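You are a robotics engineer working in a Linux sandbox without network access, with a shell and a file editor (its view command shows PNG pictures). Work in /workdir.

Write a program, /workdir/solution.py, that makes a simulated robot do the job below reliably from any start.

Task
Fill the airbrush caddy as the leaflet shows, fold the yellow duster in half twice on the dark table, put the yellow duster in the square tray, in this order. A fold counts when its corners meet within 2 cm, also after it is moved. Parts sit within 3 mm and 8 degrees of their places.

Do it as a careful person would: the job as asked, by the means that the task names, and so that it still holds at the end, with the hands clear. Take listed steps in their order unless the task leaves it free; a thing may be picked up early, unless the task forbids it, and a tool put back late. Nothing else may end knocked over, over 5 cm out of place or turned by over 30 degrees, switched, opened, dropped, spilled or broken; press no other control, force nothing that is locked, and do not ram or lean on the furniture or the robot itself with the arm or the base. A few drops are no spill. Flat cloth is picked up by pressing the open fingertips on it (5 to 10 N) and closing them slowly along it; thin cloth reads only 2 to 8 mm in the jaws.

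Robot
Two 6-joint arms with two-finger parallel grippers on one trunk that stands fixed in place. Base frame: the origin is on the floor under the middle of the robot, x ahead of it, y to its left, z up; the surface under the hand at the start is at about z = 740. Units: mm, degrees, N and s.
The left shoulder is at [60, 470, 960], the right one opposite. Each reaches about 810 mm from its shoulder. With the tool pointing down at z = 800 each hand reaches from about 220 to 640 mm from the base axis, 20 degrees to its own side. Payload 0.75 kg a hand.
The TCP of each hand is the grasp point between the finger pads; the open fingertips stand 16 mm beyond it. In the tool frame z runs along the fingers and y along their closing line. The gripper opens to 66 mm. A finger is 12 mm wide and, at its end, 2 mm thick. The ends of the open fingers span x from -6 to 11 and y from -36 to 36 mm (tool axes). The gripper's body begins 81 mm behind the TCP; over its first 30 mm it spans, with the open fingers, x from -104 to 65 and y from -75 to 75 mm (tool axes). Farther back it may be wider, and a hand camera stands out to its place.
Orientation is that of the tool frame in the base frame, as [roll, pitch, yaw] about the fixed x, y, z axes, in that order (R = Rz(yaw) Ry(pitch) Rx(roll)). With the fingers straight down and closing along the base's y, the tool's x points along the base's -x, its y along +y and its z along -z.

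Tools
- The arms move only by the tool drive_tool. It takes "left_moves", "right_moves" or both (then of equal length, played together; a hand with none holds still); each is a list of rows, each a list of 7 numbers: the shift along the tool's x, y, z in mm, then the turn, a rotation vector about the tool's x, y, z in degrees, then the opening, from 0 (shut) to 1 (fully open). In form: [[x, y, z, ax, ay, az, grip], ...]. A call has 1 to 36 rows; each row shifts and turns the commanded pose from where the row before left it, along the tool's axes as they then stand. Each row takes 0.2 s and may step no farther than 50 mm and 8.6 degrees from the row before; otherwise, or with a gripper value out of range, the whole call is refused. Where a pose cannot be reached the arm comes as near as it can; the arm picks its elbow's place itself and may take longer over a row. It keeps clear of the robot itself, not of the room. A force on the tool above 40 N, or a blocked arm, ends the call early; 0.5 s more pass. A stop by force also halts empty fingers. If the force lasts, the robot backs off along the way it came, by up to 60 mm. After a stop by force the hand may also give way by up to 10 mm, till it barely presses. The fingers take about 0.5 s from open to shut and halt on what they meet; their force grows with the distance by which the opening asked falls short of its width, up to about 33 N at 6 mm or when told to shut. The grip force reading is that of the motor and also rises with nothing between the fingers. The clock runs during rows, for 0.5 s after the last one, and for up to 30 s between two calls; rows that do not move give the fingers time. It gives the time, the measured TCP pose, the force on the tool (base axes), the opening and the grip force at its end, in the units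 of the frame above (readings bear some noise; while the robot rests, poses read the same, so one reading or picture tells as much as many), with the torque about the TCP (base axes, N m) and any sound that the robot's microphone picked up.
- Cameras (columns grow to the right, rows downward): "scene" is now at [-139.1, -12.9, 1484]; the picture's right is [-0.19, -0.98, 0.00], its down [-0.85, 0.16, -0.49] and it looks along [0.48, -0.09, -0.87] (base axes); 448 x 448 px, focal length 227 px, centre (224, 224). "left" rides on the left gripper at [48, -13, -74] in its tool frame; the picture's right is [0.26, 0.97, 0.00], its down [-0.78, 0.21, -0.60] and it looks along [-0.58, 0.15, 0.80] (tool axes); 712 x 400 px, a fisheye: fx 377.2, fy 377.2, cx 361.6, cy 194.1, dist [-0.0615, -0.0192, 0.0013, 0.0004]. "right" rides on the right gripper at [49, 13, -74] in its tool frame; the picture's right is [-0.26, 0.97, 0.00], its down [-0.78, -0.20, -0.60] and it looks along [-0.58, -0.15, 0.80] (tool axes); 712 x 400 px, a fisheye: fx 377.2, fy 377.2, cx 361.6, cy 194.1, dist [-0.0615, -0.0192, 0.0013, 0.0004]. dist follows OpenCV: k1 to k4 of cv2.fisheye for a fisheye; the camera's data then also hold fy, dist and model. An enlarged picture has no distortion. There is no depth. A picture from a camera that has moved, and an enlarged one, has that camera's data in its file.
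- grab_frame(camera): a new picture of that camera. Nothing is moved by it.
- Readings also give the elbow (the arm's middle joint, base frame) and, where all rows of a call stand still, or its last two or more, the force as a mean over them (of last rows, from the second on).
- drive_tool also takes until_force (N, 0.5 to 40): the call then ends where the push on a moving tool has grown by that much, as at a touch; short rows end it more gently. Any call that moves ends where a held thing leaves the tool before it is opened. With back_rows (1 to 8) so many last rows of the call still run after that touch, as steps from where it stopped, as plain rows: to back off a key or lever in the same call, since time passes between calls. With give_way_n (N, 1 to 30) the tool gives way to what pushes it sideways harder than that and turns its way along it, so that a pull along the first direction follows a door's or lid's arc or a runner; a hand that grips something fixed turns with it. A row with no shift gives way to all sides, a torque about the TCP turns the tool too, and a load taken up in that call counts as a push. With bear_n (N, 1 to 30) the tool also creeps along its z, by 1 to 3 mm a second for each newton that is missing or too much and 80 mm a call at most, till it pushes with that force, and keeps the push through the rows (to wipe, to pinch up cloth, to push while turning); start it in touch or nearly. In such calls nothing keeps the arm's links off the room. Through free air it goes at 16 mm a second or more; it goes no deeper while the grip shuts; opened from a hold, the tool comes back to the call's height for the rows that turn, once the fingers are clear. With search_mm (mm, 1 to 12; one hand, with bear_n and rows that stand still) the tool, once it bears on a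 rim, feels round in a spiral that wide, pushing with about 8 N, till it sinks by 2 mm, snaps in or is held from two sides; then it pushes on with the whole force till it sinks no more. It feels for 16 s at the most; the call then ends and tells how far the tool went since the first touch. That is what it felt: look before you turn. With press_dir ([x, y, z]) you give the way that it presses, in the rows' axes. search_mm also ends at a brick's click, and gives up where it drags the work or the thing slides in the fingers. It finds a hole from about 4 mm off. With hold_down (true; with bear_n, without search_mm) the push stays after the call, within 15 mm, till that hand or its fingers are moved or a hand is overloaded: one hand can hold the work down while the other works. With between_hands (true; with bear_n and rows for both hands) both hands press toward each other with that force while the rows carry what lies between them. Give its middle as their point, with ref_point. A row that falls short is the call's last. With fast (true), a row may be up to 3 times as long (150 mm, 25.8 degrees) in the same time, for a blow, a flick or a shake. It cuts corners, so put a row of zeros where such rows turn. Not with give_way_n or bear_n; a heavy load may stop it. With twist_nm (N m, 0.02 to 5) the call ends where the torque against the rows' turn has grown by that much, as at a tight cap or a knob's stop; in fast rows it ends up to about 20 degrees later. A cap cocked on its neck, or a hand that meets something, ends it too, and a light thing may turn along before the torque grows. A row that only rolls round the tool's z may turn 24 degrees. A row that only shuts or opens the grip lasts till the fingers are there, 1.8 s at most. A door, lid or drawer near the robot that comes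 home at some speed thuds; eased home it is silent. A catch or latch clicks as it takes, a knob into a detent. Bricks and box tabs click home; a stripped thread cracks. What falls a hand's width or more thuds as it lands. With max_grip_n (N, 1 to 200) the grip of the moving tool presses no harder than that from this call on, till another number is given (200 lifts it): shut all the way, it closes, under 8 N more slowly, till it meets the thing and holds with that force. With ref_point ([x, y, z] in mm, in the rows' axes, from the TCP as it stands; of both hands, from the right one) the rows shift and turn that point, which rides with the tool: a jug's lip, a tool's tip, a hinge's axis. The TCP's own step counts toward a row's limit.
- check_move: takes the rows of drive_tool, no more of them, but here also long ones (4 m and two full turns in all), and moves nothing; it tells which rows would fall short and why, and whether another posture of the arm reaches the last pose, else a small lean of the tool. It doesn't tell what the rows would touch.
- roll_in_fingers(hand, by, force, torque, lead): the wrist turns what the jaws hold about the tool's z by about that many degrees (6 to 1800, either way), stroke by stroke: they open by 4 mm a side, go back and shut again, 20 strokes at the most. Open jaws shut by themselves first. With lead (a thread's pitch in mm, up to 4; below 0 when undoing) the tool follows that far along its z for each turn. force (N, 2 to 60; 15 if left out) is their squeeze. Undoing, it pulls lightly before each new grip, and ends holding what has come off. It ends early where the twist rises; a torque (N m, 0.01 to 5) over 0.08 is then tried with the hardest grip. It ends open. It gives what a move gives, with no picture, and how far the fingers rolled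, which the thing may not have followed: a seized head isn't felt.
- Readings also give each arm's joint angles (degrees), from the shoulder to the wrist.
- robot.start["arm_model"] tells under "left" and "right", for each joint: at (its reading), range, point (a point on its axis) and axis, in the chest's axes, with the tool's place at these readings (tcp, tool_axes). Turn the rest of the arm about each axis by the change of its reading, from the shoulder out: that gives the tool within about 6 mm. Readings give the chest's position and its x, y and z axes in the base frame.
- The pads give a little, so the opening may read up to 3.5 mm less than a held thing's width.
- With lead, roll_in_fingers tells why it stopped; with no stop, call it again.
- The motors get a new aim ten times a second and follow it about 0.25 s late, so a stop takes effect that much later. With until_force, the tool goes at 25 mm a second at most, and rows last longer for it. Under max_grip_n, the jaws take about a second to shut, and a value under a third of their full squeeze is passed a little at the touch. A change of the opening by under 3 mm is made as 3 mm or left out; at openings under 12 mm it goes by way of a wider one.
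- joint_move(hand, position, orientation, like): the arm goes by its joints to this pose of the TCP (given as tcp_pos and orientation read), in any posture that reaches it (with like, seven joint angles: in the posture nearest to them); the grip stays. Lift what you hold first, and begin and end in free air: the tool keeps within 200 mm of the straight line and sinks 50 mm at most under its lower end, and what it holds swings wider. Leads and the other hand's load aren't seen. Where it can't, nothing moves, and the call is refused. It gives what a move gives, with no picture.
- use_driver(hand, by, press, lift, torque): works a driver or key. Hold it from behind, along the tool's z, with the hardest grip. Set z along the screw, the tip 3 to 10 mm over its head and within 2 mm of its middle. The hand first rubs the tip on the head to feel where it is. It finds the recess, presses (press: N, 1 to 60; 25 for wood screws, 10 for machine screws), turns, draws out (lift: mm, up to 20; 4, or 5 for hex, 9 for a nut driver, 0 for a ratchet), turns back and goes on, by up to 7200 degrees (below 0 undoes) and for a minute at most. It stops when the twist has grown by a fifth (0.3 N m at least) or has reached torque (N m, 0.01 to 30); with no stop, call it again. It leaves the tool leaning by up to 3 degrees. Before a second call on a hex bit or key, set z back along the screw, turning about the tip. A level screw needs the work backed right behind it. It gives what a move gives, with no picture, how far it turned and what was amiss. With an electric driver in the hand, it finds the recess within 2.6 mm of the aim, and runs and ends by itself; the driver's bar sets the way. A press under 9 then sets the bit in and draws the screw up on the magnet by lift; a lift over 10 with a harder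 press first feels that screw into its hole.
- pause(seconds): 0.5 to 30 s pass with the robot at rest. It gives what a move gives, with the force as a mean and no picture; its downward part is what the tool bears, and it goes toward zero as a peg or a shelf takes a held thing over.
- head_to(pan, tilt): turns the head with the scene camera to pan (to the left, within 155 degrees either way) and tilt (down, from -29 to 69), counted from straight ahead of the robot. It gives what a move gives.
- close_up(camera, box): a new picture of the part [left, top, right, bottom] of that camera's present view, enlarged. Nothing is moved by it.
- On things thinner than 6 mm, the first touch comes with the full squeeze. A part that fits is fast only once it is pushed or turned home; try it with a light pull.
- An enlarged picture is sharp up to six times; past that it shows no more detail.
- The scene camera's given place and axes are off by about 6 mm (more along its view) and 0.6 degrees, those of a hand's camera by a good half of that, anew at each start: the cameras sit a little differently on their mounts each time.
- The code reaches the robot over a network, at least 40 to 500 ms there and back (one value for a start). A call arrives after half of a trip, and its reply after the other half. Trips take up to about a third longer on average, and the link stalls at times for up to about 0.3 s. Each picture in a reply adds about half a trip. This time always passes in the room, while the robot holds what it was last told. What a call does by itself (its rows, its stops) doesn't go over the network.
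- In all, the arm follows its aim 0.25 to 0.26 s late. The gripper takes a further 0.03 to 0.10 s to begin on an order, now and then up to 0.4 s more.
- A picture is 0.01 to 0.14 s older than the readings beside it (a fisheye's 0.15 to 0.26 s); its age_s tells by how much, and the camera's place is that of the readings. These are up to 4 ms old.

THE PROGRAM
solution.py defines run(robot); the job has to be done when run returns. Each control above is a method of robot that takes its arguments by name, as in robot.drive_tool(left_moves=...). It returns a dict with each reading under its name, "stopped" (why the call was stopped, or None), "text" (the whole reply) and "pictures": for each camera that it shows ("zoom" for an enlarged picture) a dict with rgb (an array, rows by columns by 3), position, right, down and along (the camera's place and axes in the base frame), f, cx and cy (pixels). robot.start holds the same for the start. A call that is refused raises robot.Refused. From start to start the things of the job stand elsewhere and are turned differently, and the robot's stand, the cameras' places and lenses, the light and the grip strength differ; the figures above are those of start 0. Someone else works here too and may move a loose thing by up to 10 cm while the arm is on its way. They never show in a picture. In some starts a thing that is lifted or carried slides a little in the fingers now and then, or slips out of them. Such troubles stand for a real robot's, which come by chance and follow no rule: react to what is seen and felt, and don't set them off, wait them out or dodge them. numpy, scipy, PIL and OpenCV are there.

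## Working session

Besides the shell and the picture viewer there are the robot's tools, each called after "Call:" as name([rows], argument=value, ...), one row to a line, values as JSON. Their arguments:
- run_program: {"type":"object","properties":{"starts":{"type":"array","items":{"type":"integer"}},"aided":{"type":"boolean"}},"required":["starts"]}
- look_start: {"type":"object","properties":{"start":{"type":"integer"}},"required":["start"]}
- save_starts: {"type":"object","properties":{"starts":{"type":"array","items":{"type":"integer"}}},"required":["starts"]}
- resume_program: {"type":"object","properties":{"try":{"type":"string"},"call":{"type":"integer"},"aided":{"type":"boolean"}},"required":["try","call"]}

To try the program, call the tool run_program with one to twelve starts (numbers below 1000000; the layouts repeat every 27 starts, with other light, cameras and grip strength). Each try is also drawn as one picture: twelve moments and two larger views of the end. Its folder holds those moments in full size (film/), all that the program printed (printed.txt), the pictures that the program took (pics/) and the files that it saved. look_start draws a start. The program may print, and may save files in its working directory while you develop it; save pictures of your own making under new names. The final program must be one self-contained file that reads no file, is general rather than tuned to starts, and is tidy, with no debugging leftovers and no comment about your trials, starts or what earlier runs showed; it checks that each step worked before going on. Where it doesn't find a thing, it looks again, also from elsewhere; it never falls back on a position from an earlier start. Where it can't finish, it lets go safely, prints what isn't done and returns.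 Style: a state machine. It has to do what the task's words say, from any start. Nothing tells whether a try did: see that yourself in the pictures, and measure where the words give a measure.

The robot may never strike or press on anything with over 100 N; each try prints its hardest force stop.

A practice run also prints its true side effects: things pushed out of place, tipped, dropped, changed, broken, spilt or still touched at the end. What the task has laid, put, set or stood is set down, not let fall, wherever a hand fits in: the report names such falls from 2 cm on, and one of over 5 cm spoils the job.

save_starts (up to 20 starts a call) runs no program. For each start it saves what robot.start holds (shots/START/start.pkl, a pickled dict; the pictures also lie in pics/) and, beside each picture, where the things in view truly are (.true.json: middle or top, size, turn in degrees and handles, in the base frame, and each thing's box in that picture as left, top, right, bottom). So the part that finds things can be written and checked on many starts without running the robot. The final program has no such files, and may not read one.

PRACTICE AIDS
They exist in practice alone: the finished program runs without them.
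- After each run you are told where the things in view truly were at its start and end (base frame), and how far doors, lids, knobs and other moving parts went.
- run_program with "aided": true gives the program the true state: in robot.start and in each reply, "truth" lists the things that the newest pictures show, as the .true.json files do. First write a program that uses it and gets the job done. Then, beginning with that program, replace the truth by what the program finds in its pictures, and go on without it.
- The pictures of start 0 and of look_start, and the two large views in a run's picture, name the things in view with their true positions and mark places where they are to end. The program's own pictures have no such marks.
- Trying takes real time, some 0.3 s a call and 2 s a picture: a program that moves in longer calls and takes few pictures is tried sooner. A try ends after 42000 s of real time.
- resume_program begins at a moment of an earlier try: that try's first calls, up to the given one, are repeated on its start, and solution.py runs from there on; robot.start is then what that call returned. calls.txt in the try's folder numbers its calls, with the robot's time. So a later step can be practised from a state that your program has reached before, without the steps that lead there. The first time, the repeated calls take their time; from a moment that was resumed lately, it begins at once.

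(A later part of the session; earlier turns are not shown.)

```bash
cd /workdir; cat src/30_vision.py; cd dev; ./nt.sh 050_start20512 250 330 | cut -c1-220
```

```text
# ------------------------------------------------------------------ vision

def camera_pose(picture):
    axes = np.array([picture['right'], picture['down'], picture['along']]).T
    return pose(Rotation.from_matrix(axes).as_matrix(), picture['position'])


def tones(rgb):
    """Lightness and two colour differences, all on a log scale."""
    r, g, b = cv2.split(np.log(rgb.astype(np.float32) + 20))
    return cv2.merge([(r + g + b) / 3, r - g, g - b])


# Tones of the materials against those of the board: their means and their spreads.
TONES = {
    'board': ((-0.03, 0, 0), (0.13, 0.025, 0.03)),
    'table': ((-0.4, 0.07, 0.06), (0.12, 0.022, 0.025)),
    'duster': ((-0.12, 0.24, 0.9), (0.08, 0.03, 0.06)),
    'wood': ((-0.22, 0.3, 0.43), (0.13, 0.03, 0.045)),
    'red': ((-0.7, 0.88, 0.22), (0.3, 0.17, 0.17)),
    'orange': ((-0.6, 0.6, 0.78), (0.25, 0.08, 0.3)),
    'yellow': ((-0.42, 0.25, 1.12), (0.24, 0.06, 0.3)),
    'brass': ((-0.72, 0.25, 0.72), (0.26, 0.08, 0.2)),
    'green': ((-0.7, -0.42, 0.52), (0.28, 0.14, 0.17)),
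    'blue': ((-0.6, -0.18, -0.37), (0.28, 0.13, 0.13)),
    'purple': ((-0.55, 0.39, -0.42), (0.26, 0.08, 0.16)),
    'teal': ((-0.22, -0.03, 0.12), (0.2, 0.07, 0.12)),
    'white': ((0.05, 0.1, 0.12), (0.24, 0.04, 0.07)),
    'steel': ((-0.12, 0.12, 0.14), (0.18, 0.035, 0.05)),
    'black': ((-1.0, 0.12, 0.16), (0.22, 0.08, 0.17)),
    'bore': ((-1.5, 0.45, 0.6), (0.35, 0.15, 0.3)),
}
BACKDROPS = ('board', 'table', 'duster', 'wood')


def density(image, material):
    mean, deviation = np.float32(TONES[material])
    return (1 + (((image - mean) / deviation) ** 2).sum(-1) / 10) ** -6.5 / deviation.prod()


class Colours(dict):
    """For each material, how likely each pixel of a picture shows it."""

    def __init__(self, image):
        super().__init__()
        self.image, self.backdrop = image, sum(density(image, name) for name in BACKDROPS) + 8

    @property
    def yellowness(self):
        """1 on yellow cloth in any light, 0 on wood and on grey."""
        return np.clip((self.image[..., 2] - 0.35) / 0.4, 0, 1) * (abs(self.image[..., 1] - 0.14) < 0.25)

    def __missing__(self, material):
        if material in ('chrome', 'mirror'):
            self[material] = 30 / (self.backdrop + 22)
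        elif material.endswith(' label'):
            self[material] = np.maximum(self[material.split()[0]], self['white'])
        else:
            own = density(self.image, material)
            self[material] = own / (self.backdrop + own * (material not in BACKDROPS))
        return self[material]


def sample(image, uv):
    grid = (uv.reshape(-1, uv.shape[-2] if uv.ndim > 1 else 1, 2) - 0.5).astype(np.float32)
    values = cv2.remap(image, grid, None, cv2.INTER_LINEAR, borderMode=cv2.BORDER_REPLICATE)
    return values.reshape(uv.shape[:-1] + image.shape[2:])


class View:
    """An undistorted picture with the pose of its camera."""
    DIRECTIONS = 8
    EDGE_WEIGHTS = np.float32([1, 1.3, 1.3])

    def __init__(self, rgb, f, centre, T, hand=None):
        self.rgb, self.f, self.centre, self.T, self.hand = rgb, f, np.array(centre, float), T, hand
        self.size = np.array(rgb.shape[1::-1])
        self.sharp = tones(cv2.GaussianBlur(rgb.astype(np.float32), (0, 0), 0.8)) * self.EDGE_WEIGHTS
        self.balance = np.zeros(3, np.float32)

    @property
    def eye(self):
        return self.T[:3, 3]

    def project(self, points):
        local = carry(inverse(self.T), points)
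        return local[..., :2] / np.maximum(local[..., 2:], 1) * self.f + self.centre

    def ray(self, uv):
        flat = (np.asarray(uv) - self.centre) / self.f
        return np.concatenate([flat, np.ones(flat.shape[:-1] + (1,))], -1) @ self.T[:3, :3].T

    def on_plane(self, uv, height):
        ray = self.ray(uv)
        return self.eye + ray * (height - self.eye[2]) / np.minimum(ray[..., 2:], -1e-6)

    def scale(self, point):
        """Pixels per mm at a point."""
        return self.f / max((point - self.eye) @ self.T[:3, 2], 20)

    def covers(self, uv, margin=3):
        return ((uv > margin) & (uv < self.size - margin)).all(-1)

    def from_above(self, low, high, height, step):
        """The picture laid flat: rows run along x, columns along y."""
        x, y = np.meshgrid(np.arange(low[0], high[0], step), np.arange(low[1], high[1], step), indexing='ij')
        uv = self.project(np.dstack([x, y, np.full(x.shape, height)]))
        return sample(self.rgb, uv), self.covers(uv)

    def visible(self, points, things):
        """Which points are in the picture and not behind one of the things."""
        clear = self.covers(self.project(points))
        ray, far = unit(self.eye - points), norm(self.eye - points)
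        for thing in list(things) + ([self.hand] if self.hand else []):
            slack = 0.5 if thing is self.hand else -0.12
            nearest = ((thing.middle - points) * ray).sum(1)
            miss = norm(points + ray * nearest[:, None] - thing.middle)
            half = np.sqrt(np.maximum(thing.shape.reach ** 2 - miss ** 2, 0))
            first, last = np.maximum(nearest - half, 0.7), np.minimum(nearest + half, far - 8)
            check = np.flatnonzero(clear & (last > first) & (half > 0))
            if len(check):
                steps = first[check, None] + (last - first)[check, None] * np.linspace(0, 1, 40) ** 1.5
                way = points[check, None] + steps[..., None] * ray[check, None]
                clear[check] = thing.distance(way).min(1) > slack
        return clear

    def outline(self, thing, others=(), step=None):
        """Visible edge points of a thing and their tangents, in its own frame."""
        step = step or max(1.5, 4 / self.scale(thing.middle))
        points, tangents = thing.shape.edges(carry(inverse(thing.T), self.eye), step)
        seen = self.visible(carry(thing.T, points), [thing, *others])
        return points[seen], tangents[seen]

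    def coloured(self, thing, others=(), step=3.5):
        """Where a thing's visible surface falls in the picture, and its materials there."""
        points, materials = thing.shape.surface(step, carry(inverse(thing.T), self.eye))
        # An upright mirror shows what it stands on, which tells nothing.
        telling = (materials != 'mirror') | (thing.T[2, 2] < 0.5)
        points, materials = carry(thing.T, points[telling]), materials[telling]
        seen = self.visible(points, [thing, *others])
        return self.project(points[seen]), materials[seen]

    def colour_match(self, thing, others=()):
        """The share of a thing's surface that has the right colour, and how far its surroundings have that too."""
        uv, materials = self.coloured(thing, others, 2)
        edge, normals = self.trace(thing.T, *self.outline(thing, others))
        if not len(uv) or not len(edge):
            return 0.0, 1.0
        halo = np.concatenate([edge + normals * side * 3 * self.scale(thing.middle) for side in (1, -1)])
        body = self.project(carry(thing.T, thing.shape.surface(2)[0]))
        halo = halo[cKDTree(body).query(halo)[0] > 2.2 * self.scale(thing.middle)]
        inside, around = (Colours(sample(self.sharp, points) / self.EDGE_WEIGHTS - self.balance)
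                          for points in (uv, np.vstack([halo, uv[:1]])))
        shares = {material: materials == material for material in set(materials)}
        return (sum(inside[material][own].sum() for material, own in shares.items()) / len(uv),
                sum(around[material].mean() * own.mean() for material, own in shares.items()))

    def edge_match(self, thing, others=()):
        """How well the picture's edges lie on a thing's outline and run along it."""
        uv, normals = self.trace(thing.T, *self.outline(thing, others))
        if not len(uv):
            return 0.0
        step = max(1, self.scale(thing.middle) / 3)
        across, along = (norm(sample(self.sharp, uv + way) - sample(self.sharp, uv - way)) / 2
                         for way in (normals * step, normals[:, ::-1] * (step, -step)))
        slope = np.maximum(across - 1.3 * along - 0.003, 0)
        return float(np.mean(slope / (slope + 0.012)))

    def trace(self, T, points, tangents):
        """Where edge points fall in the picture, and their normals there."""
        uv = self.project(carry(T, points))
        along = unit(self.project(carry(T, points + 0.05 * tangents)) - uv)
        return uv, along[:, ::-1] * (1, -1)

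    def nearest_edges(self, uv, normals, reach):
        """Offset and strength of the best edge across each point."""
        offsets = np.arange(-reach - 1, reach + 1.1, 0.5)
        across = uv[:, None] + offsets[None, :, None] * normals[:, None]
        sideways = normals[:, None, ::-1] * (1.5, -1.5)
        profile = sum(sample(self.sharp, across + k * sideways) for k in (-1, 0, 1)) / 3
        slope, offsets = norm(profile[:, 2:] - profile[:, :-2]), offsets[1:-1]
        middle = slope[:, 1:-1]
        peak = (middle >= slope[:, :-2]) & (middle >= slope[:, 2:])
        merit = peak * np.sqrt(middle) * np.exp(-0.5 * (offsets[1:-1] / reach) ** 2)
        best, rows = merit.argmax(1) + 1, np.arange(len(uv))
        before, at, after = (slope[rows, best + k] for k in (-1, 0, 1))
        between = np.clip((before - after) / np.minimum(before - 2 * at + after, -1e-9), -1, 1)
        return offsets[best] + 0.25 * between, at * (merit.max(1) > 0)


class Patch:
    """A window of a view at about one pixel per mm, for sliding templates over it."""

    def __init__(self, view, uv, half, scale):
        self.view, self.shrink = view, max(1.0, scale / 1.5)
        cells = int(half / self.shrink) + 2
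        self.corner = np.asarray(uv, float) - cells * self.shrink
        grid = np.dstack(np.meshgrid(*[np.arange(2 * cells + 1)] * 2)) * self.shrink + self.corner
        rgb = view.rgb if self.shrink < 1.3 else cv2.GaussianBlur(view.rgb, (0, 0), 0.4 * self.shrink)
        rgb = cv2.morphologyEx(sample(rgb, grid), cv2.MORPH_OPEN, np.ones((3, 3), np.uint8), anchor=(1, 1))
        smooth = tones(cv2.GaussianBlur(rgb.astype(np.float32), (0, 0), 0.7))
        self.colours, self.width = Colours(smooth - view.balance), len(grid)
        gx, gy = (cv2.Sobel(smooth * View.EDGE_WEIGHTS, cv2.CV_32F, *order) / 8 for order in ((1, 0), (0, 1)))
        turns = np.arange(View.DIRECTIONS) * np.pi / View.DIRECTIONS
        slopes = np.array([norm(gx * np.float32(np.cos(a)) + gy * np.float32(np.sin(a))) for a in turns])
        slopes = np.maximum(slopes - 1.3 * np.roll(slopes, View.DIRECTIONS // 2, 0) - 0.003, 0)
        self.edges = slopes / (slopes + 0.012) * view.covers(grid, 0)

    def slide(self, maps, uv, reach):
        """Mean of each map at its point, for every shift within reach."""
        cells = int(reach / self.shrink)
        total = np.zeros((2 * cells + 1,) * 2, np.float32)
        last = self.width - 2 * cells - 1
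        for image, (u, v) in zip(maps, np.rint((uv - self.corner) / self.shrink).astype(int) - cells):
            if 0 <= u <= last and 0 <= v <= last:
                total += image[v:v + 2 * cells + 1, u:u + 2 * cells + 1]
        return total / max(len(uv), 1)

    def edge_score(self, uv, normals, reach):
        bins = np.rint(np.arctan2(normals[:, 1], normals[:, 0]) / np.pi * View.DIRECTIONS).astype(int)
        return self.slide([self.edges[b % View.DIRECTIONS] for b in bins], uv, reach)

    def colour_score(self, uv, materials, reach):
        return self.slide([self.colours[m] for m in materials], uv, reach)

    def shifts(self, score):
        """The shift in the picture that each cell of a score stands for."""
        return (np.dstack(np.indices(score.shape)[::-1]) - len(score) // 2) * self.shrink


def peaks(score, apart, count):
    """Rows and columns of the highest local maxima."""
    cells = np.argwhere(score >= cv2.dilate(score, np.ones((2 * apart + 1,) * 2, np.uint8)))
    return [tuple(cell) for cell in cells[np.argsort(-score[tuple(cells.T)])[:count]]]


def picture_jacobian(view, T, points):
    """How the pixels of a thing's points move with a twist of its pose: N x 2 x 6."""
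    world = carry(T, points)
    local = carry(inverse(view.T), world)
    axes = view.T[:3, :3].T
    rows = (axes[None, :2] - local[:, :2, None] / local[:, 2:, None] * axes[2]) * (view.f / local[:, 2, None, None])
    return np.concatenate([rows, np.cross((world - T[:3, 3])[:, None], rows) * RAD], -1)


def follow_shift(view, T, points, shift, doubt):
    """The likeliest pose that moves these points by a shift in the picture."""
    goal = view.project(carry(T, points)).mean(0) + shift
    for _ in range(2):
        J = picture_jacobian(view, T, points).mean(0)
        miss = goal - view.project(carry(T, points)).mean(0)
        T = twisted(T, doubt @ J.T @ np.linalg.solve(J @ doubt @ J.T + 0.01 * np.eye(2), miss))
    return T


class Fit:
    """A fitted pose, what the pictures told about it, and the share of its edges that were found."""

    def __init__(self, T, information, found, count):
        self.T, self.information, self.found, self.count = T, information, found, count


def fit(thing, views, doubt, others=(), start=None, reaches=(5, 3.5, 2.5, 2, 1.5)):
    """Move a thing onto the edges in the views. Its own pose, with covariance `doubt`, is the prior."""
    T = thing.T if start is None else start
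    prior = np.linalg.inv(doubt + 1e-6 * np.eye(6))
    outlines = []
    for step, reach in enumerate(reaches):
        if step in (0, len(reaches) - 2):
            outlines = [(view, *view.outline(thing.at(T), others)) for view in views]
            outlines = [entry for entry in outlines if len(entry[1])]
        if not outlines:
            return Fit(T, np.zeros((6, 6)), 0.0, 0)
        rows = []
        for view, points, tangents in outlines:
            uv, normals = view.trace(T, points, tangents)
            rows.append(((normals[:, :, None] * picture_jacobian(view, T, points)).sum(1),
                         *view.nearest_edges(uv, normals, reach)))
        J, offsets, strength = joined(rows)
        trust = strength ** 2 / (strength ** 2 + 0.03 ** 2)
        astray, change = twist_between(T, thing.T), np.zeros(6)
        for _ in range(4):
            weights = trust / (1 + ((offsets - J @ change) / (0.3 * reach)) ** 2) / (0.5 * reach) ** 2
            information, pull = J.T @ (J * weights[:, None]), J.T @ (weights * offsets)
            change = np.linalg.solve(information + prior, pull + prior @ astray)
        T = twisted(T, change)
    found = np.mean((abs(offsets - J @ change) < 1) * np.clip(strength / 0.03, 0, 1))
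    return Fit(T, information, float(found), len(offsets))


def surprise(A, B, doubt):
    """Squared distance of two poses in standard deviations."""
    twist = twist_between(A, B)
    return twist @ np.linalg.solve(doubt + 1e-6 * np.eye(6), twist)


def align(thing, view, doubt, reach, others, trials, fine):
    """Slide a thing's outline over the picture by up to `reach` mm from each trial pose, and fit the best matches.
< truncated lines 301-450 >
... blue paint bottle [ 0.02 -0.48  1.09 -3.74  1.26 -1.49] 0.31 177
[286 725s]   search blue paint bottle [-0.29  1.13  0.04  2.62  0.65  2.97] 0.31 209
[286 725s]   search blue paint bottle [-0.5   4.05  0.5  -2.63  0.01 10.38] 0.37 163
[286 725s]   search blue paint bottle [ 1.32 -0.96 -0.02 -0.24 -0.98 -0.94] 0.28 184
[286 725s]   search blue paint bottle [ 0.54  0.47  0.51  0.43 -1.66  0.67] 0.29 209
[286 725s]   search blue paint bottle [-0.94 -1.01  0.76 -1.74  1.72 -2.89] 0.33 194
[286 725s]   search blue paint bottle [ 1.13 -0.53 -0.19  0.73 -0.32  0.5 ] 0.3 186
[286 725s]   search blue paint bottle [-1.55 -0.62  0.25 -1.03 -0.23  0.66] 0.37 171
[286 725s]   search blue paint bottle [-5.29 -7.   -0.81 -3.01 -2.07 10.9 ] 0.49 149
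[286 725s]   search blue paint bottle [  2.02   6.34  -0.28   0.71   0.95 -16.09] 0.45 146
[286 725s]   search blue paint bottle [ 2.74  0.38  0.43 -2.2  -0.42 -9.31] 0.35 143
[286 725s]   search blue paint bottle [-0.42  0.47  0.36  2.8   3.94  0.71] 0.46 148
[286 725s]   search blue paint bottle [ 2.15  0.45  1.05  0.09 -0.12  7.42] 0.46 208
[286 725s]   examined blue paint bottle 0.95 0.82 [669.96 156.21 783.22  -0.82   0.57  -0.03] [675.43 152.11 783.15   0.78  -0.63  -0.02]
[288 736s]   search blue paint bottle [ 0.58 -0.04 -0.52  0.65 -0.36 -0.51] 0.35 181
[288 736s]   search blue paint bottle [-1.99  6.5   2.11 -4.43  2.63  0.6 ] 0.43 182
[288 736s]   search blue paint bottle [-0.12  0.7  -0.57  1.77  0.78  0.17] 0.4 183
[288 736s]   search blue paint bottle [-0.38  0.22  0.52 -1.07  0.06 -0.21] 0.42 177
[288 736s]   search blue paint bottle [ 0.92  0.43  0.2  -2.59 -2.51  0.22] 0.42 165
[288 736s]   search blue paint bottle [-0.46  0.67  1.14 -0.75  2.11 -2.94] 0.34 154
[288 736s]   search blue paint bottle [-2.65 -3.91  0.67  3.59 -2.37  4.62] 0.41 185
[288 736s]   search blue paint bottle [-0.11  1.72  0.34 -0.05 -0.07  0.83] 0.39 210
[288 736s]   search blue paint bottle [-1.71  1.55  0.72  0.43 -1.02 -0.62] 0.48 189
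[288 736s]   search blue paint bottle [ 1.6   3.12 -1.97 -3.78  0.44 -1.11] 0.52 161
[288 736s]   search blue paint bottle [-5.68 -1.13 -1.45 -2.03 -7.42 -3.57] 0.49 108
[288 736s]   search blue paint bottle [-8.83 -3.77  2.69  2.33 -3.43 -6.72] 0.45 150
[288 736s]   search blue paint bottle [-0.95  1.31  0.79  0.16  0.34  2.49] 0.38 165
[288 736s]   search blue paint bottle [-1.01  1.36  0.57 -0.41  0.13 -0.12] 0.38 150
[288 736s]   search blue paint bottle [-0.74 -0.37 -0.21 -1.17 -0.32 -0.12] 0.45 117
[288 736s]   search blue paint bottle [-0.82  0.71  0.72  0.33  0.91  0.91] 0.44 110
[288 736s]   search blue paint bottle [ 0.89 -1.74  0.2   0.06 -0.65  2.53] 0.36 137
[288 736s]   search blue paint bottle [-1.13 11.86 -0.78 -1.35  0.97  5.49] 0.59 141
[288 736s]   search blue paint bottle [ 1.35 -3.69  1.57  6.7   7.46 15.17] 0.41 121
[288 736s]   search blue paint bottle [ 1.29 -2.36 -0.44 -0.88 -1.42  2.14] 0.43 179
[288 736s]   search blue paint bottle [ 0.85  0.24 -0.36 -0.16 -0.25  0.46] 0.41 143
[288 736s]   search blue paint bottle [-0.62  0.37 -0.62  0.13  0.38 -2.5 ] 0.37 162
[288 736s]   examined blue paint bottle 0.86 0.62 [666.82 166.6  783.18  -0.87   0.49  -0.03] [675.43 152.11 783.15   0.78  -0.63  -0.02]
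[288 736s] PLAN blue paint bottle left True 18.52 24.0 [ 0.43 -0.3  -0.85] [690.76 142.21 759.  ] [24.11 62.49 42.76  8.99 44.82 -8.56] [ 35.23  65.5   51.03 -74.05  32.83 -88.59]
[290 746s]   search blue paint bottle [-1.25 -6.47 -2.52  1.11  2.33  3.66] 0.38 152
[290 746s]   merit None None [ 5.04 -0.02 -0.01]
[290 746s] TROUBLE fill the blue paint bottle is not where it was expected
[290 746s] STATE free_hands
[291 749s] RESULT blue paint bottle [34.86 91.56] True
[291 749s] STATE survey
[299 756s]   search caddy [ 0.56 -0.46  0.19  0.01 -0.03  0.09] 0.97 504
[299 756s]   found blue paint bottle [673.56 156.35 783.73] [ 0.84 -0.53  0.03] 0.64 [0.63 0.47 0.12] rival 0.62
[299 756s] FIND 3 of 3 [] 3 s
[299 756s] STATE fill
[301 767s]   search blue paint bottle [ 0.44 -0.02  0.01  0.51 -0.66 -0.56] 0.28 196
[301 767s]   search blue paint bottle [-0.61 -0.29  0.87 -0.16  0.17 -0.12] 0.28 192
[301 767s]   search blue paint bottle [ 1.86  0.36 -1.93 12.89  1.44  5.04] 0.35 206
[301 767s]   search blue paint bottle [-1.63  0.11  0.37 -0.02  1.03  0.33] 0.34 193
[301 767s]   search blue paint bottle [-0.8   0.15  0.24  1.    0.92 -0.21] 0.33 205
[301 767s]   search blue paint bottle [ 0.79 -9.52  0.34 -0.15  2.26  8.07] 0.39 164
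[301 767s]   search blue paint bottle [-5.36  0.93 -0.52 -6.97  5.43 -3.83] 0.41 167
[301 767s]   search blue paint bottle [-10.46   2.33  -2.11  -1.17   0.28 -11.44] 0.36 168
[301 767s]   search blue paint bottle [-0.17 -0.5   0.51 -1.   -0.15 -0.08] 0.28 205
[301 767s]   search blue paint bottle [ 1.12  2.77 -0.36 -3.74 -4.62  6.28] 0.38 173
[301 767s]   search blue paint bottle [ -8.29  -2.84  -1.13  -5.55 -17.54 -10.94] 0.41 144
[301 767s]   search blue paint bottle [ 0.77  0.76  0.41  0.31 -1.61  0.61] 0.34 209
[301 767s]   search blue paint bottle [-0.48 -0.52  0.58 -0.16  0.41 -1.32] 0.35 192
[301 767s]   search blue paint bottle [ 1.32 -0.35  0.17  3.67 -0.86  1.86] 0.32 184
[301 767s]   search blue paint bottle [-1.08 -0.64 -0.07 -0.29  0.42  1.24] 0.31 168
[301 767s]   search blue paint bottle [ 0.52  0.1  -0.66 -0.09 -2.05 -0.8 ] 0.41 130
[301 767s]   search blue paint bottle [  2.01   5.35  -0.13   0.46   2.71 -14.02] 0.42 147
[301 767s]   search blue paint bottle [ 1.94 -0.18  0.12  0.38  0.69 -5.03] 0.45 143
[301 767s]   search blue paint bottle [ 0.76 -0.56  0.18 -0.91 -1.2  -0.45] 0.41 189
[301 767s]   search blue paint bottle [-0.98  0.32 -1.8   1.78  2.57  2.14] 0.4 151
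[301 767s]   examined blue paint bottle 0.83 0.8 [674.   153.92 783.36   0.8   -0.61   0.01] [669.64 157.5  783.75  -0.78   0.62  -0.1 ]
[303 778s]   search blue paint bottle [-1.48  0.21 -0.66  0.94  1.63 -0.1 ] 0.39 191
[303 778s]   search blue paint bottle [-5.27 -2.48  1.72 -6.66  4.84  0.75] 0.4 187
[303 778s]   search blue paint bottle [-0.33  0.65 -0.16  0.2   0.03 -0.  ] 0.4 209
[303 778s]   search blue paint bottle [ 0.75  0.62 -0.7   3.23  0.12  0.97] 0.37 193
[303 778s]   search blue paint bottle [ -3.39   7.49  -0.03 -12.88  -4.57   2.79] 0.37 181
[303 778s]   search blue paint bottle [ 4.88 -3.36 -0.14 -1.88  7.31 -8.89] 0.4 158
[303 778s]   search blue paint bottle [ 0.68 -0.03  0.33  0.91 -0.92  3.32] 0.38 204
[303 778s]   search blue paint bottle [-1.61  0.41  0.35  0.16 -0.04 -1.32] 0.41 203
[303 778s]   search blue paint bottle [ 0.34 -1.1  -0.08 -1.1  -0.31 -0.04] 0.41 210
[303 778s]   search blue paint bottle [-1.46  1.33 -0.19  0.48  2.65 -0.48] 0.42 204
[303 778s]   search blue paint bottle [-3.77 -2.19 -1.94 -0.3  -0.79  1.23] 0.45 173
[303 778s]   search blue paint bottle [ 1.3  -3.6  -1.12  0.33  0.46 -4.01] 0.41 187
[303 778s]   search blue paint bottle [ 0.05 -1.17 -0.32  0.85 -0.45  0.09] 0.36 167
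[303 778s]   search blue paint bottle [  1.69  -2.17   0.06 -14.36   3.54  16.94] 0.4 154
[303 778s]   search blue paint bottle [ 0.48 -1.99 -0.68  1.05  0.39 -0.04] 0.36 142
[303 778s]   search blue paint bottle [-0.57  1.15  0.46  0.8   0.84 -0.76] 0.41 130
[303 778s]   search blue paint bottle [-0.09 -0.53 -0.01  0.07  0.72  0.87] 0.4 148
[303 778s]   search blue paint bottle [-0.89  1.22 -0.17 -1.29 -1.46  0.22] 0.44 132
[303 778s]   search blue paint bottle [ 2.19  6.32 -0.93 -2.31 -2.53  4.94] 0.5 169
[303 778s]   search blue paint bottle [-0.53 -0.19  0.46 -1.26  0.85 -0.76] 0.37 192
[303 778s]   search blue paint bottle [-0.47  0.63 -0.84 -0.42 -1.75 -1.4 ] 0.39 166
[303 778s]   search blue paint bottle [ 0.3  -0.4   0.54 -0.05  0.24 -0.04] 0.24 178
[303 778s]   examined blue paint bottle 0.74 0.66 [669.64 157.5  783.75  -0.78   0.62  -0.1 ] [668.8  155.57 783.11  -0.97   0.24  -0.01]
[305 790s]   search blue paint bottle [-0.1  -0.58 -0.99 -0.72  1.41 -0.03] 0.26 182
[305 790s]   search blue paint bottle [ 0.53  0.46 -0.91  0.19  2.75 -0.91] 0.29 185
[305 790s]   search blue paint bottle [-0.22 -1.36 -0.04 -1.89  0.58 -0.8 ] 0.29 193
[305 790s]   search blue paint bottle [ -1.27   5.65   0.74   5.25 -14.75  -0.08] 0.37 193
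[305 790s]   search blue paint bottle [ 1.29  0.6  -1.46  0.01  0.7  -0.  ] 0.29 195
[305 790s]   search blue paint bottle [-5.28  0.67 -0.27  0.99  0.48 -9.16] 0.41 131
[305 790s]   search blue paint bottle [-0.75 -0.16 -0.03  1.47 -1.93 -0.34] 0.36 146
[305 790s]   search blue paint bottle [ 0.5  -0.01 -0.21 -0.81  0.29 -0.68] 0.38 154
[305 790s]   search blue paint bottle [ 2.02  6.19  1.72 -5.76 -2.32 11.16] 0.37 170
[305 790s]   search blue paint bottle [-12.29   0.28  -0.14   9.25   8.88  -7.83] 0.41 193
[305 790s]   search blue paint bottle [-6.15 -4.92 -1.49  2.09  3.32 -2.48] 0.37 194
[305 790s]   search blue paint bottle [-0.48  0.38  0.3   0.06  0.07  0.13] 0.31 209
[305 790s]   search blue paint bottle [-1.17 -0.56 -0.37 -1.44  0.7   0.46] 0.36 190
[305 790s]   search blue paint bottle [-1.6  -0.78  0.51 -2.69  0.47 -2.02] 0.34 199
[305 790s]   search blue paint bottle [-4.4  -2.5  -0.36 -0.71  1.99  4.53] 0.43 171
[305 790s]   search blue paint bottle [-4.04 -1.31 -0.14 -2.86 -1.84 -0.14] 0.43 149
[305 790s]   search blue paint bottle [ 0.48  0.27 -0.43  0.28  1.17 -0.47] 0.4 136
[305 790s]   search blue paint bottle [-3.77 -3.25 -3.02  1.38 -0.45 -8.13] 0.4 170
[305 790s]   search blue paint bottle [ 0.25  0.06  0.28 -0.26 -0.78 -0.04] 0.33 188
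[305 790s]   search blue paint bottle [-2.52 -0.83 -0.62  0.31  0.69  5.33] 0.4 143
[305 790s]   search blue paint bottle [-0.1   0.35 -0.05  1.33  1.47  1.97] 0.32 166
[305 790s]   search blue paint bottle [ 0.48  0.43 -0.8   1.18  1.88  1.93] 0.38 195
[305 790s]   examined blue paint bottle 0.8 0.71 [665.56 156.97 783.67  -0.68   0.73  -0.09] [672.24 155.33 783.01   0.85  -0.53   0.  ]
[305 790s] PLAN blue paint bottle left True 19.48 24.0 [ 0.49 -0.5  -0.72] [690.76 142.21 759.  ] [ 21.83  57.96  57.61  37.42  28.14 -53.15] [  31.62   62.32   51.8   -45.25   25.18 -122.93]
[307 804s]   search blue paint bottle [-1.54  1.32  1.81 -0.33 -0.24  0.4 ] 0.3 101
[307 804s]   merit None None [ 5.14 -0.02 -0.01]
[307 804s] TROUBLE fill the blue paint bottle is not where it was expected
[307 804s] STATE free_hands
[308 807s] RESULT blue paint bottle [29.89 95.33] True
[308 807s] STATE survey
[316 814s]   search caddy [ 0.54 -0.48  0.22  0.02 -0.03  0.1 ] 0.98 500
[316 814s]   found blue paint bottle [674.56 156.54 783.26] [ 0.86 -0.51 -0.03] 0.69 [0.66 0.49 0.12] rival 0.61
[316 814s] FIND 3 of 3 [] 4 s
[316 814s] STATE fill
[318 826s]   search blue paint bottle [-0.04 -0.55  0.24 -0.74 -0.72  0.01] 0.31 197
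[318 826s]   search blue paint bottle [-1.53 -0.39  0.48 -0.45  2.51 -0.61] 0.25 194
[318 826s]   search blue paint bottle [-0.76  1.03 -0.61 12.2   1.8   4.7 ] 0.32 205
[318 826s]   search blue paint bottle [-1.88 -7.4  -2.93 -9.33  5.24 -3.06] 0.35 197
[318 826s]   search blue paint bottle [ -2.55   2.45  -1.07   2.69 -10.54  -2.73] 0.35 210
[318 826s]   search blue paint bottle [-0.58 -9.99  0.51 -0.72  3.13 10.89] 0.33 165
[318 826s]   search blue paint bottle [-6.33  0.93 -0.42 -6.15  6.52 -3.84] 0.42 164
[318 826s]   search blue paint bottle [-11.92   2.2   -0.82  -1.72   0.33 -10.82] 0.38 166
[318 826s]   search blue paint bottle [ 0.29  0.02  0.37 -1.03  0.97  1.41] 0.27 206
[318 826s]   search blue paint bottle [ 0.    3.48 -0.37 -3.48 -2.83  8.73] 0.41 167
[318 826s]   search blue paint bottle [ 0.32 -0.97  0.27 -0.2  -0.34 -0.88] 0.32 186
[318 826s]   search blue paint bottle [-1.57  0.83  0.41 -0.82  2.84 -0.18] 0.26 207
[318 826s]   search blue paint bottle [-1.47 -0.1   0.79 -0.28  0.22 -0.24] 0.33 191
[318 826s]   search blue paint bottle [ 0.07 -0.04  0.39  1.87 -0.9   0.35] 0.33 184
[318 826s]   search blue paint bottle [-1.63 -0.77 -0.1   0.66  0.06  3.46] 0.32 171
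[318 826s]   search blue paint bottle [-2.7  -4.92 -0.08 -1.64  1.5   6.41] 0.42 137
[318 826s]   search blue paint bottle [  1.22   6.73  -0.09  -0.03   1.88 -16.06] 0.45 148
[318 826s]   search blue paint bottle [ 2.94 -1.17  0.07  0.56  0.53 -7.38] 0.34 143
[318 826s]   search blue paint bottle [ 0.58  1.2  -0.45  3.33  4.43 -0.92] 0.4 148
[318 826s]   search blue paint bottle [ 2.61 -1.14  1.17  0.66  0.88  6.89] 0.46 207
[318 826s]   examined blue paint bottle 0.92 0.81 [669.12 157.2  783.57  -0.8    0.59  -0.08] [674.31 154.15 782.99   0.78  -0.62  -0.  ]
[320 837s]   search blue paint bottle [ 0.53 -0.09 -0.42 -0.03 -0.65 -0.12] 0.39 181
[320 837s]   search blue paint bottle [ 0.21  6.47  1.36 -1.76 -0.82 -0.37] 0.4 175
[320 837s]   search blue paint bottle [ -4.24   0.51  -1.27 -12.21  -9.97  -0.09] 0.45 167
[320 837s]   search blue paint bottle [-0.11 -0.34  1.78 -3.48 -1.36 -1.63] 0.46 182
[320 837s]   search blue paint bottle [-0.95 -4.24  0.68  6.62 -5.1  -3.76] 0.4 157
[320 837s]   search blue paint bottle [ -4.67  10.85  -1.36   4.4  -14.08  -5.96] 0.42 154
[320 837s]   search blue paint bottle [-3.61 -5.7  -0.16  2.4  -2.44 -0.45] 0.37 181
[320 837s]   search blue paint bottle [-0.08  1.47  0.45  0.21 -0.23  0.82] 0.38 209
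[320 837s]   search blue paint bottle [-2.19  2.02  0.91  0.93 -0.31 -1.28] 0.4 192
[320 837s]   search blue paint bottle [-0.19  7.93 -1.71  2.65  0.23  0.13] 0.43 163
[320 837s]   search blue paint bottle [-4.58  2.18 -1.45 -1.83 -5.98  0.55] 0.46 109
[320 837s]   search blue paint bottle [-7.98 -2.27  1.07 -2.36  3.1   2.66] 0.41 166
[320 837s]   search blue paint bottle [-0.23 -0.84 -0.43  1.39 -0.34  4.02] 0.33 165
[320 837s]   search blue paint bottle [-0.56 -6.05  1.17 -0.59  0.08 -9.98] 0.4 136
[320 837s]   search blue paint bottle [-1.31  0.79  0.77  0.09  0.65  0.37] 0.46 117
[320 837s]   search blue paint bottle [ 4.78 -4.31  1.54 -1.05  2.5  13.07] 0.48 127
[320 837s]   search blue paint bottle [ 0.83 -1.25  0.76 -0.09  0.35  2.28] 0.38 141
[320 837s]   search blue paint bottle [ 0.36 11.83 -2.44 -1.84  4.08  7.65] 0.52 140
[320 837s]   search blue paint bottle [1.93 0.22 1.28 0.35 4.51 9.54] 0.46 117
[320 837s]   search blue paint bottle [-0.39  1.54  0.03  0.28  1.17 -0.06] 0.41 155
[320 837s]   search blue paint bottle [ 0.16  0.02  0.07  0.3   0.5  -0.78] 0.44 128
[320 837s]   search blue paint bottle [-1.68 -0.63 -0.64  1.04  2.34 -3.21] 0.38 127
[320 837s]   examined blue paint bottle 0.85 0.66 [669.12 157.2  783.57  -0.8    0.59  -0.08] [675.24 155.95 783.05  -0.96   0.27  -0.01]
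[320 837s] PLAN blue paint bottle left True 17.06 24.0 [ 0.45 -0.34 -0.82] [690.76 142.21 759.  ] [ 24.17  61.3   46.21  12.35  40.4  -18.82] [ 32.34  61.18  59.29 -84.29  21.01 -84.06]
[322 850s]   search blue paint bottle [-1.32  1.11  1.29 -0.07  0.04  0.86] 0.38 162
[322 850s]   merit None None [ 5.04 -0.02 -0.01]
[322 850s] TROUBLE fill the blue paint bottle is not where it was expected
[322 850s] STATE free_hands
[323 852s] RESULT blue paint bottle [27.1  94.41] True
[323 852s] STATE survey
```

```bash
cd /workdir/dev; ls; cat drv/util.py; ls ../runs/050_start20512 ../runs/050_start20512/jobs | head -100
```

```text
70_cloth_019.py
70_cloth_020.py
70_cloth_021.py
a.png
an1.py
an10.py
an11.py
an12.py
an13.py
an14.py
an15.py
an16.py
an17.py
an18.py
an19.py
an2.py
an20.py
an21.py
an22.py
an23.py
an24.py
an25.py
an26.py
an27.py
an28.py
an29.py
an3.py
an30.py
an31.py
an32.py
an33.py
an34.py
an35.py
an4.py
an40.py
an41.py
an42.py
an44.py
an5.py
an50.py
an51.py
an52.py
an53.py
an54.py
an55.py
an6.py
an7.py
an8.py
an9.py
b.png
ba.pkl
ba.py
base.py
build.py
cache
colours.pkl
corp.py
cs.py
d1.txt
data.py
drv
dry6.py
dry7.py
dry8.py
dry_cloth.py
e1.py
e2.py
e28.py
e3.py
e30.py
e31.py
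e4.py
e40.py
e41.py
e42.py
e43.py
e44.py
ed.py
f2.txt
fake.py
fing.py
fing2.py
fing3.py
flip.pkl
flip1.py
flip2.py
flip3.py
fr1.py
fr2.py
fr3.py
fr4.py
g1.py
g2.py
g3.py
hooks.py
jl.py
jl2.py
jl3.py
k1.py
k2.py
kin.py
lay.py
lf.py
lib.py
lint.py
m0.png
m1.png
m2.png
mont.py
mos.py
nt.sh
old_cloth_c6.py
old_cloth_corner_over.py
old_cloth_drape.py
onduster.py
ov.py
pl1.py
pl2.py
prof.py
prof2.py
prof3.py
pt.py
rect.py
replay.py
rp1.py
rp2.py
src_026
src_028
src_029
src_030
src_031
src_036
src_038
src_039
src_040
src_041
src_043
src_044
src_046
src_050
src_before_026
sub.py
sum.py
t1.py
t2.py
t3.py
t4.py
t5.py
t6.py
var.sh

def dump(rgb, tag):
    _state['n'] += 1; os.makedirs('ov', exist_ok=True); name = f"{_state['calls']:03d}_{_state['n']:03d}"
    im = rgb[:, :, ::-1].copy(); cv2.putText(im, name + ' ' + tag, (5, 22), 0, .6, (0, 255, 0), 2); cv2.imwrite(f'ov/{name}_c_{tag.replace(" ", "_")}.jpg', im)
def tell(r, tag):
    d = truth_things(r).get('yellow duster')
    if d:
        c = np.array(d['own_corners'])
        note('TRUTH', tag, str(c.astype(int).tolist()), d.get('lies_open'), d.get('top_z'), 'pairs', norm(c[0] - c[3]), norm(c[1] - c[2]), 'all', norm(c[:, None] - c).max())
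def handsnap(arm, tag, points=None):
    v = arm.look(frame_at(carry(arm.T, (0, 0, 16)), 55) if points is None else points); dump(v.rgb, tag); return v
def cloth_look(job, tag):
    view = job.look_over(job.world.duster.middle - 100 * Y); tell(_last[0], tag)
    pickle.dump(dict(rgb=view.rgb, f=view.f, centre=view.centre, T=view.T, balance=view.balance), open(f'{tag}.pkl', 'wb'))
    job.world.duster = d = Cloth(view); note('cloth', d.corners[:, :2].ravel(), d.area, d.whole)
    dump(job.head.glance(frame_at(d.middle, 140)).rgb, tag); return view
_last = [None]; _job = [None]; _call2 = Link.call
def _keep(self, c, **k):
    _last[0] = r = _call2(self, c, **k); return r
Link.call = _keep
def snap(job, tag, half=160):
    dump(job.head.glance(frame_at((job.world.tray.middle if 'tray' in _state else job.world.duster.middle) + 40 * Z - 20 * X, half)).rgb, tag); tell(_last[0], tag)
def wall(tag): note('WALL', tag, time.strftime('%H:%M:%S'))
def clear_duster(robot):
    wall('start'); job = Job(robot); job.survey(); d = job.world.duster
    hull = cv2.convexHull(np.float32(d.outline[:, :2]))
    on = [n for n, p in job.world.parts.items() if cv2.pointPolygonTest(hull, tuple(map(float, p.middle[:2])), True) > -38]
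    note('ON', str(on))
    Job.waiting = property(lambda self: [n for n in self.PARTS if n in on and n not in self.placed and self.failures[n] < 4])
    job.run(job.fill); cloth_look(job, 'cleared')
    job.alone(job.arms[0]); calibrate_over_duster(job.world, job.arms[0], 2); job.alone(job.arms[1])
    return job

def quiet(f):
    import traceback
    try: f()
    except Exception as e: note('CRASH', traceback.format_exc()[-700:])
../runs/050_start20512:
calls.pkl
calls.txt
et.pkl
film
film.png
flat_601.pkl
half_644.pkl
jobs
notes.txt
ov
pics
printed.txt
quarter_683.pkl
solution.py
stowed_707.pkl

../runs/050_start20512/jobs:
0.pkl
100.pkl
120.pkl
136.pkl
156.pkl
177.pkl
200.pkl
219.pkl
245.pkl
257.pkl
258.pkl
267.pkl
275.pkl
276.pkl
284.pkl
290.pkl
291.pkl
299.pkl
307.pkl
308.pkl
316.pkl
322.pkl
323.pkl
331.pkl
339.pkl
340.pkl
348.pkl
354.pkl
362.pkl
381.pkl
406.pkl
41.pkl
417.pkl
425.pkl
433.pkl
434.pkl
44.pkl
442.pkl
452.pkl
453.pkl
461.pkl
474.pkl
475.pkl
483.pkl
491.pkl
492.pkl
500.pkl
509.pkl
517.pkl
52.pkl
527.pkl
528.pkl
536.pkl
544.pkl
545.pkl
553.pkl
561.pkl
562.pkl
570.pkl
578.pkl
579.pkl
587.pkl
594.pkl
602.pkl
635.pkl
645.pkl
675.pkl
684.pkl
699.pkl
708.pkl
83.pkl
9.pkl
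```

```bash
cd /workdir; sed -n 298,346p src/30_vision.py; cd dev; cat nt.sh; cat replay.py | head -60; cat lib.py | head -30; ls ../runs/050_start20512/pics | sed -n 1,400p | grep -E "^(26|27|28)" | tr '\n' ' '
```

```text
def align(thing, view, doubt, reach, others, trials, fine):
    """Slide a thing's outline over the picture by up to `reach` mm from each trial pose, and fit the best matches.
    With `fine`, faint sharp edges count for more than broad ones, such as reflections."""
    scale, worth = view.scale(thing.middle), 0.012
    points, tangents = view.outline(thing, others)
    traces = [view.trace(T, points, tangents) for T in trials]
    every = np.concatenate([uv for uv, _ in traces])
    low, high = every.min(0), every.max(0)
    patch = Patch(view, (low + high) / 2, (high - low).max() / 2 + reach * scale + 4, scale / (2.5 if fine else 1))
    J = picture_jacobian(view, thing.T, points).mean(0)
    firmness, matches = np.linalg.inv(J @ doubt @ J.T + np.eye(2)), []
    for T, (uv, normals) in zip(trials, traces):
        score = cv2.GaussianBlur(patch.edge_score(uv, normals, reach * scale), (0, 0), 0.7)
        shifts = patch.shifts(score)
        score -= worth / 3 * ((shifts @ firmness) * shifts).sum(-1)
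        matches += [(score[cell], T, shifts[cell]) for cell in peaks(score, 2, 2)]
    starts = [thing.T] + [follow_shift(view, T, points, shift, doubt)
                          for _, T, shift in sorted(matches, key=lambda match: -match[0])[:8 if fine else 3]]
    reaches = [pixels for pixels in (20, 14, 10) if pixels < 1.6 * scale and not fine] + [7, 5, 3.5, 2.5, 2, 1.5]
    fits = [fit(thing, [view], doubt, others, start, reaches) for start in starts]
    return max(fits, key=lambda found: found.found - worth / 2 * surprise(thing.T, found.T, doubt))


def search(thing, view, doubt, others=(), enough=0):
    """Align a thing, trying as many distances and rolls as its covariance calls for.
    Where less than `enough` of its edges are found, look once more, finely."""
    sight = unit(thing.middle - view.eye)
    points = carry(thing.T, view.outline(thing, others)[0])
    if len(points) < 12:
        return Fit(thing.T, np.zeros((6, 6)), 0.0, 0)
    centre = points.mean(0)
    size = norm(np.cross(points - centre, sight)).mean()
    M = lever(centre - thing.T[:3, 3])
    local = M @ doubt @ M.T
    steps = []
    for direction, grain in ((np.r_[sight, 0, 0, 0], norm(centre - view.eye) / size), (np.r_[0, 0, 0, sight], 1 / size / RAD)):
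        grain *= max(0.8, 2.5 / view.scale(centre))
        count = min(int(2.5 * np.sqrt(direction @ local @ direction) / grain + 0.5), 7)
        steps.append([direction * grain * k for k in range(-count, count + 1)])
    pivot = pose(position=centre)
    trials = [twisted(pivot, a + b) @ inverse(pivot) @ thing.T for a in steps[0] for b in steps[1]]
    across = np.eye(3) - np.outer(sight, sight)
    reach = 2 + 3 * np.sqrt(np.linalg.eigvalsh(across @ local[:3, :3] @ across)[-1])
    found = align(thing, view, doubt, reach, others, trials, False)
    if found.found < enough:
        again = align(thing, view, doubt, reach, others, trials, True)
        found = again if again.found > found.found + 0.05 else found
    return found
#!/bin/bash
# nt.sh RUN_start from to
awk -v a=$2 -v b=$3 '{n=substr($1,2)+0; if ($1 ~ /^\[[0-9]+$/) cur=n; if (cur>=a && cur<=b) print}' /workdir/runs/$1/notes.txt | cut -c1-${4:-260}
"""Replay recorded runs through their own program, state by state."""
import pickle, os, glob, sys, types
import numpy as np
class End(Exception): pass
class Robot:
    class Refused(Exception): pass
    def __init__(s, calls, n):
        s.calls, s.n = calls, n
        s.start = next((c[2] for c in calls[:n][::-1] if 'left_tcp_pos' in c[2]), {})
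    def __getattr__(s, name):
        def f(**k):
            if s.n >= len(s.calls) or s.calls[s.n][0] != name: raise End(f'{s.n} {name}')
            s.n += 1; s.last = s.calls[s.n - 1][2]; return s.last
        return f
def load_calls(run):
    L = []
    with open(f'/workdir/runs/{run}/calls.pkl', 'rb') as f:
        try:
            while 1: L.append(pickle.load(f))
        except EOFError: pass
    return L
def module(run):
    src = open(f'/workdir/runs/{run}/solution.py').read()
    m = types.ModuleType('m'); exec(compile(src, run, 'exec'), m.__dict__)
    m.note = lambda *a: None; m.search = m._search; m.Link.call = m._call; m.Finder.find = m._find; m.save_job = lambda *a: None
    return m
def states(run):
    import re
    out = {}
    for l in open(f'/workdir/runs/{run}/notes.txt'):
        g = re.match(r'\[(\d+) \d+s\] STATE (\w+)', l)
        if g: out[int(g[1])] = g[2]
    return out
def truth(reply):
    t = reply.get('truth') or []
    return {x['name']: x for x in (t['things'] if isinstance(t, dict) else t)}
import glob,os,sys,pickle,json
os.environ.setdefault('OPENBLAS_NUM_THREADS','1')
exec(compile(''.join(open(f).read() for f in sorted(glob.glob('/workdir/src/*.py'))),'/workdir/dev/_all.py','exec'))
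np.set_printoptions(linewidth=200,suppress=True,precision=2)
def draw(view,things,others=(),k=1,box=None):
    im=cv2.resize((255*(view.rgb[:,:,::-1]/255)**.75).astype('u1'),None,fx=k,fy=k,interpolation=cv2.INTER_CUBIC)
    for t in things:
        p,tg=view.outline(t,[o for o in list(things)+list(others) if o is not t])
        for u,v in view.project(carry(t.T,p))*k-.5: cv2.circle(im,(int(u*16),int(v*16)),14,(255,0,255),-1,cv2.LINE_AA,4)
    if box is not None:
        b=(np.array(box)*k).astype(int); im=im[max(b[1],0):b[3],max(b[0],0):b[2]]
    return im
def sheet(ims,cols,size,path='/workdir/dev/a.png'):
    ims=[cv2.resize(i,size,interpolation=cv2.INTER_AREA) for i in ims]; ims+=[ims[0]*0]*(-len(ims)%cols)
    cv2.imwrite(path,np.vstack([np.hstack(ims[i:i+cols]) for i in range(0,len(ims),cols)]))
def truth(s):
    th={}
    for c in ['scene','left','right']:
        for t in json.load(open(f'/workdir/shots/{s%27}/pics/000_{c}.true.json'))['things']: th[t['name']]=t
    return th
266_zoom.json 266_zoom.png 268_zoom.json 268_zoom.png 279_zoom.json 279_zoom.png 281_zoom.json 281_zoom.png 283_zoom.json 283_zoom.png 289_zoom.json 289_zoom.png 
```

```bash
cd /workdir; grep -n "def look" -A22 src/40_arm.py; grep -n "def observe" -A32 src/40_arm.py; grep -n "def load_job" -B12 -A14 dev/hooks.py
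```

```text
294:    def look(self, points):
295-        """An enlarged picture of the hand camera that holds the points."""
296-        self.calibration.wander(abs(self.q - self.last_look) @ (8, 8, 6, 4, 4, 2))
297-        self.last_look = self.q
298-        T, lens = self.calibration.camera(self.q), self.lens
299-        local = carry(inverse(T), points)
300-        off_axis = np.minimum(np.arctan2(norm(local[:, :2]), local[:, 2]), 1.0)
301-        radius = off_axis * (1 + np.polyval([*lens['dist'][::-1], 0], off_axis ** 2))
302-        uv = unit(local[:, :2]) * radius[:, None] * lens['f'] + (lens['cx'], lens['cy'])
303-        size = np.array(lens['rgb'].shape[1::-1])
304-        half = np.minimum(np.clip(np.ptp(uv, axis=0).max() / 2 + 6, 65, 260), size / 2)
305-        centre = np.clip((uv.min(0) + uv.max(0)) / 2, half, size - half)
306-        box = np.r_[centre - half, centre + half].astype(int).tolist()
307-        picture = self.link.call('close_up', camera=self.name, box=box)['pictures']['zoom']
308-        view = View(picture['rgb'], picture['f'], (picture['cx'], picture['cy']), T,
309-                    Thing('fingers', Fingers(self.opening), self.T))
310-        balance(view, self.tones)
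311-        return view
312-
313-    def observe(self, view, thing, others=(), least=0.5):
314-        """Find a thing near its expected pose, and learn about the arm from it. Gives the thing as seen, or None."""
315-        calibration, q = self.calibration, self.q
316-        seen_from_camera = inverse(view.T) @ thing.T
313:    def observe(self, view, thing, others=(), least=0.5):
314-        """Find a thing near its expected pose, and learn about the arm from it. Gives the thing as seen, or None."""
315-        calibration, q = self.calibration, self.q
316-        seen_from_camera = inverse(view.T) @ thing.T
317-        H = calibration.sensitivity(lambda state: calibration.camera(q, state) @ seen_from_camera)
318-        doubt = H @ calibration.doubt @ H.T + thing.doubt
319-        found = search(thing, view, doubt, others, 0.7 * (thing.name in KIT))
320-        if found.found < least or found.count < 20:
321-            return None
322-        if surprise(thing.T, found.T, doubt) < 45:
323-            calibration.learn(H, doubt, twist_between(thing.T, found.T), found.information / 4)
324-        correction = calibration.camera(q) @ inverse(view.T)
325-        view.T, view.hand = calibration.camera(q), view.hand.at(self.T)
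326-        seen = thing.at(correction @ found.T)
327-        seen.doubt = np.linalg.inv(np.linalg.inv(thing.doubt) + found.information / 20) + spread(0.7, 0.7)
328-        return seen
329-
330-    def find_fingertips(self):
331-        """Learn where the hand camera sits from the fingertips in its picture."""
332-        calibration, tips = self.calibration, Thing('fingertips', Fingertips(self.opening), np.eye(4))
333-        view = self.look(carry(self.T, [(x, y, 16) for x in (-25, 20) for y in (-55, 55)]))
334-        view.T, view.hand = twisted(calibration.mount, calibration.state[calibration.MOUNT]), None
335-        H = calibration.sensitivity(lambda state: twisted(calibration.mount, state[calibration.MOUNT]) @ inverse(view.T))
336-        doubt = H @ calibration.doubt @ H.T + spread(0.15, 0.2)
337-        found = search(tips, view, doubt)
338-        if found.found > 0.6:
339-            calibration.learn(H, doubt, twist_between(tips.T, found.T), found.information / 4)
340-        return found.found > 0.6
341-
342-
343-def drive(routes, opening=None, free=True, expect_stop=False, relax=False, **options):
344-    """Play routes of equal length for one or both arms. `opening` is one width or one for each row."""
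345-    arms = list(routes)
62-def _thaw(o, link):
63-    if type(o) is tuple and o and isinstance(o[0], str) and o[0][0] == '@':
64-        if o[0] == '@': return globals()[o[1]]
65-        if o[0] == '@kit': return KIT[o[1]][0]
66-        if o[0] == '@Link': return link
67-        if o[0] == '@Planner': return None
68-        x = object.__new__(globals()[o[1]]); x.__dict__.update(_thaw(o[2], link)); return x
69-    if type(o) is dict: return {k: _thaw(v, link) for k, v in o.items()}
70-    if type(o) is list: return [_thaw(v, link) for v in o]
71-    return o
72-def save_job(job, tag):
73-    os.makedirs('jobs', exist_ok=True); pickle.dump((_freeze(job), dict(_state)), open(f"jobs/{_state['calls']}.pkl", 'wb')); note('STATE', tag)
74:def load_job(robot, path):
75-    frozen, state = pickle.load(open(path, 'rb')); link = Link(robot); job = _thaw(frozen, link); _state.update(state)
76-    job.world.__dict__.pop('floors', 0); job.world.set_caddy(job.world.caddy.T, getattr(job.world, "leaflet", -168)); job.planner = Planner(job.world, job.arms); return job
```

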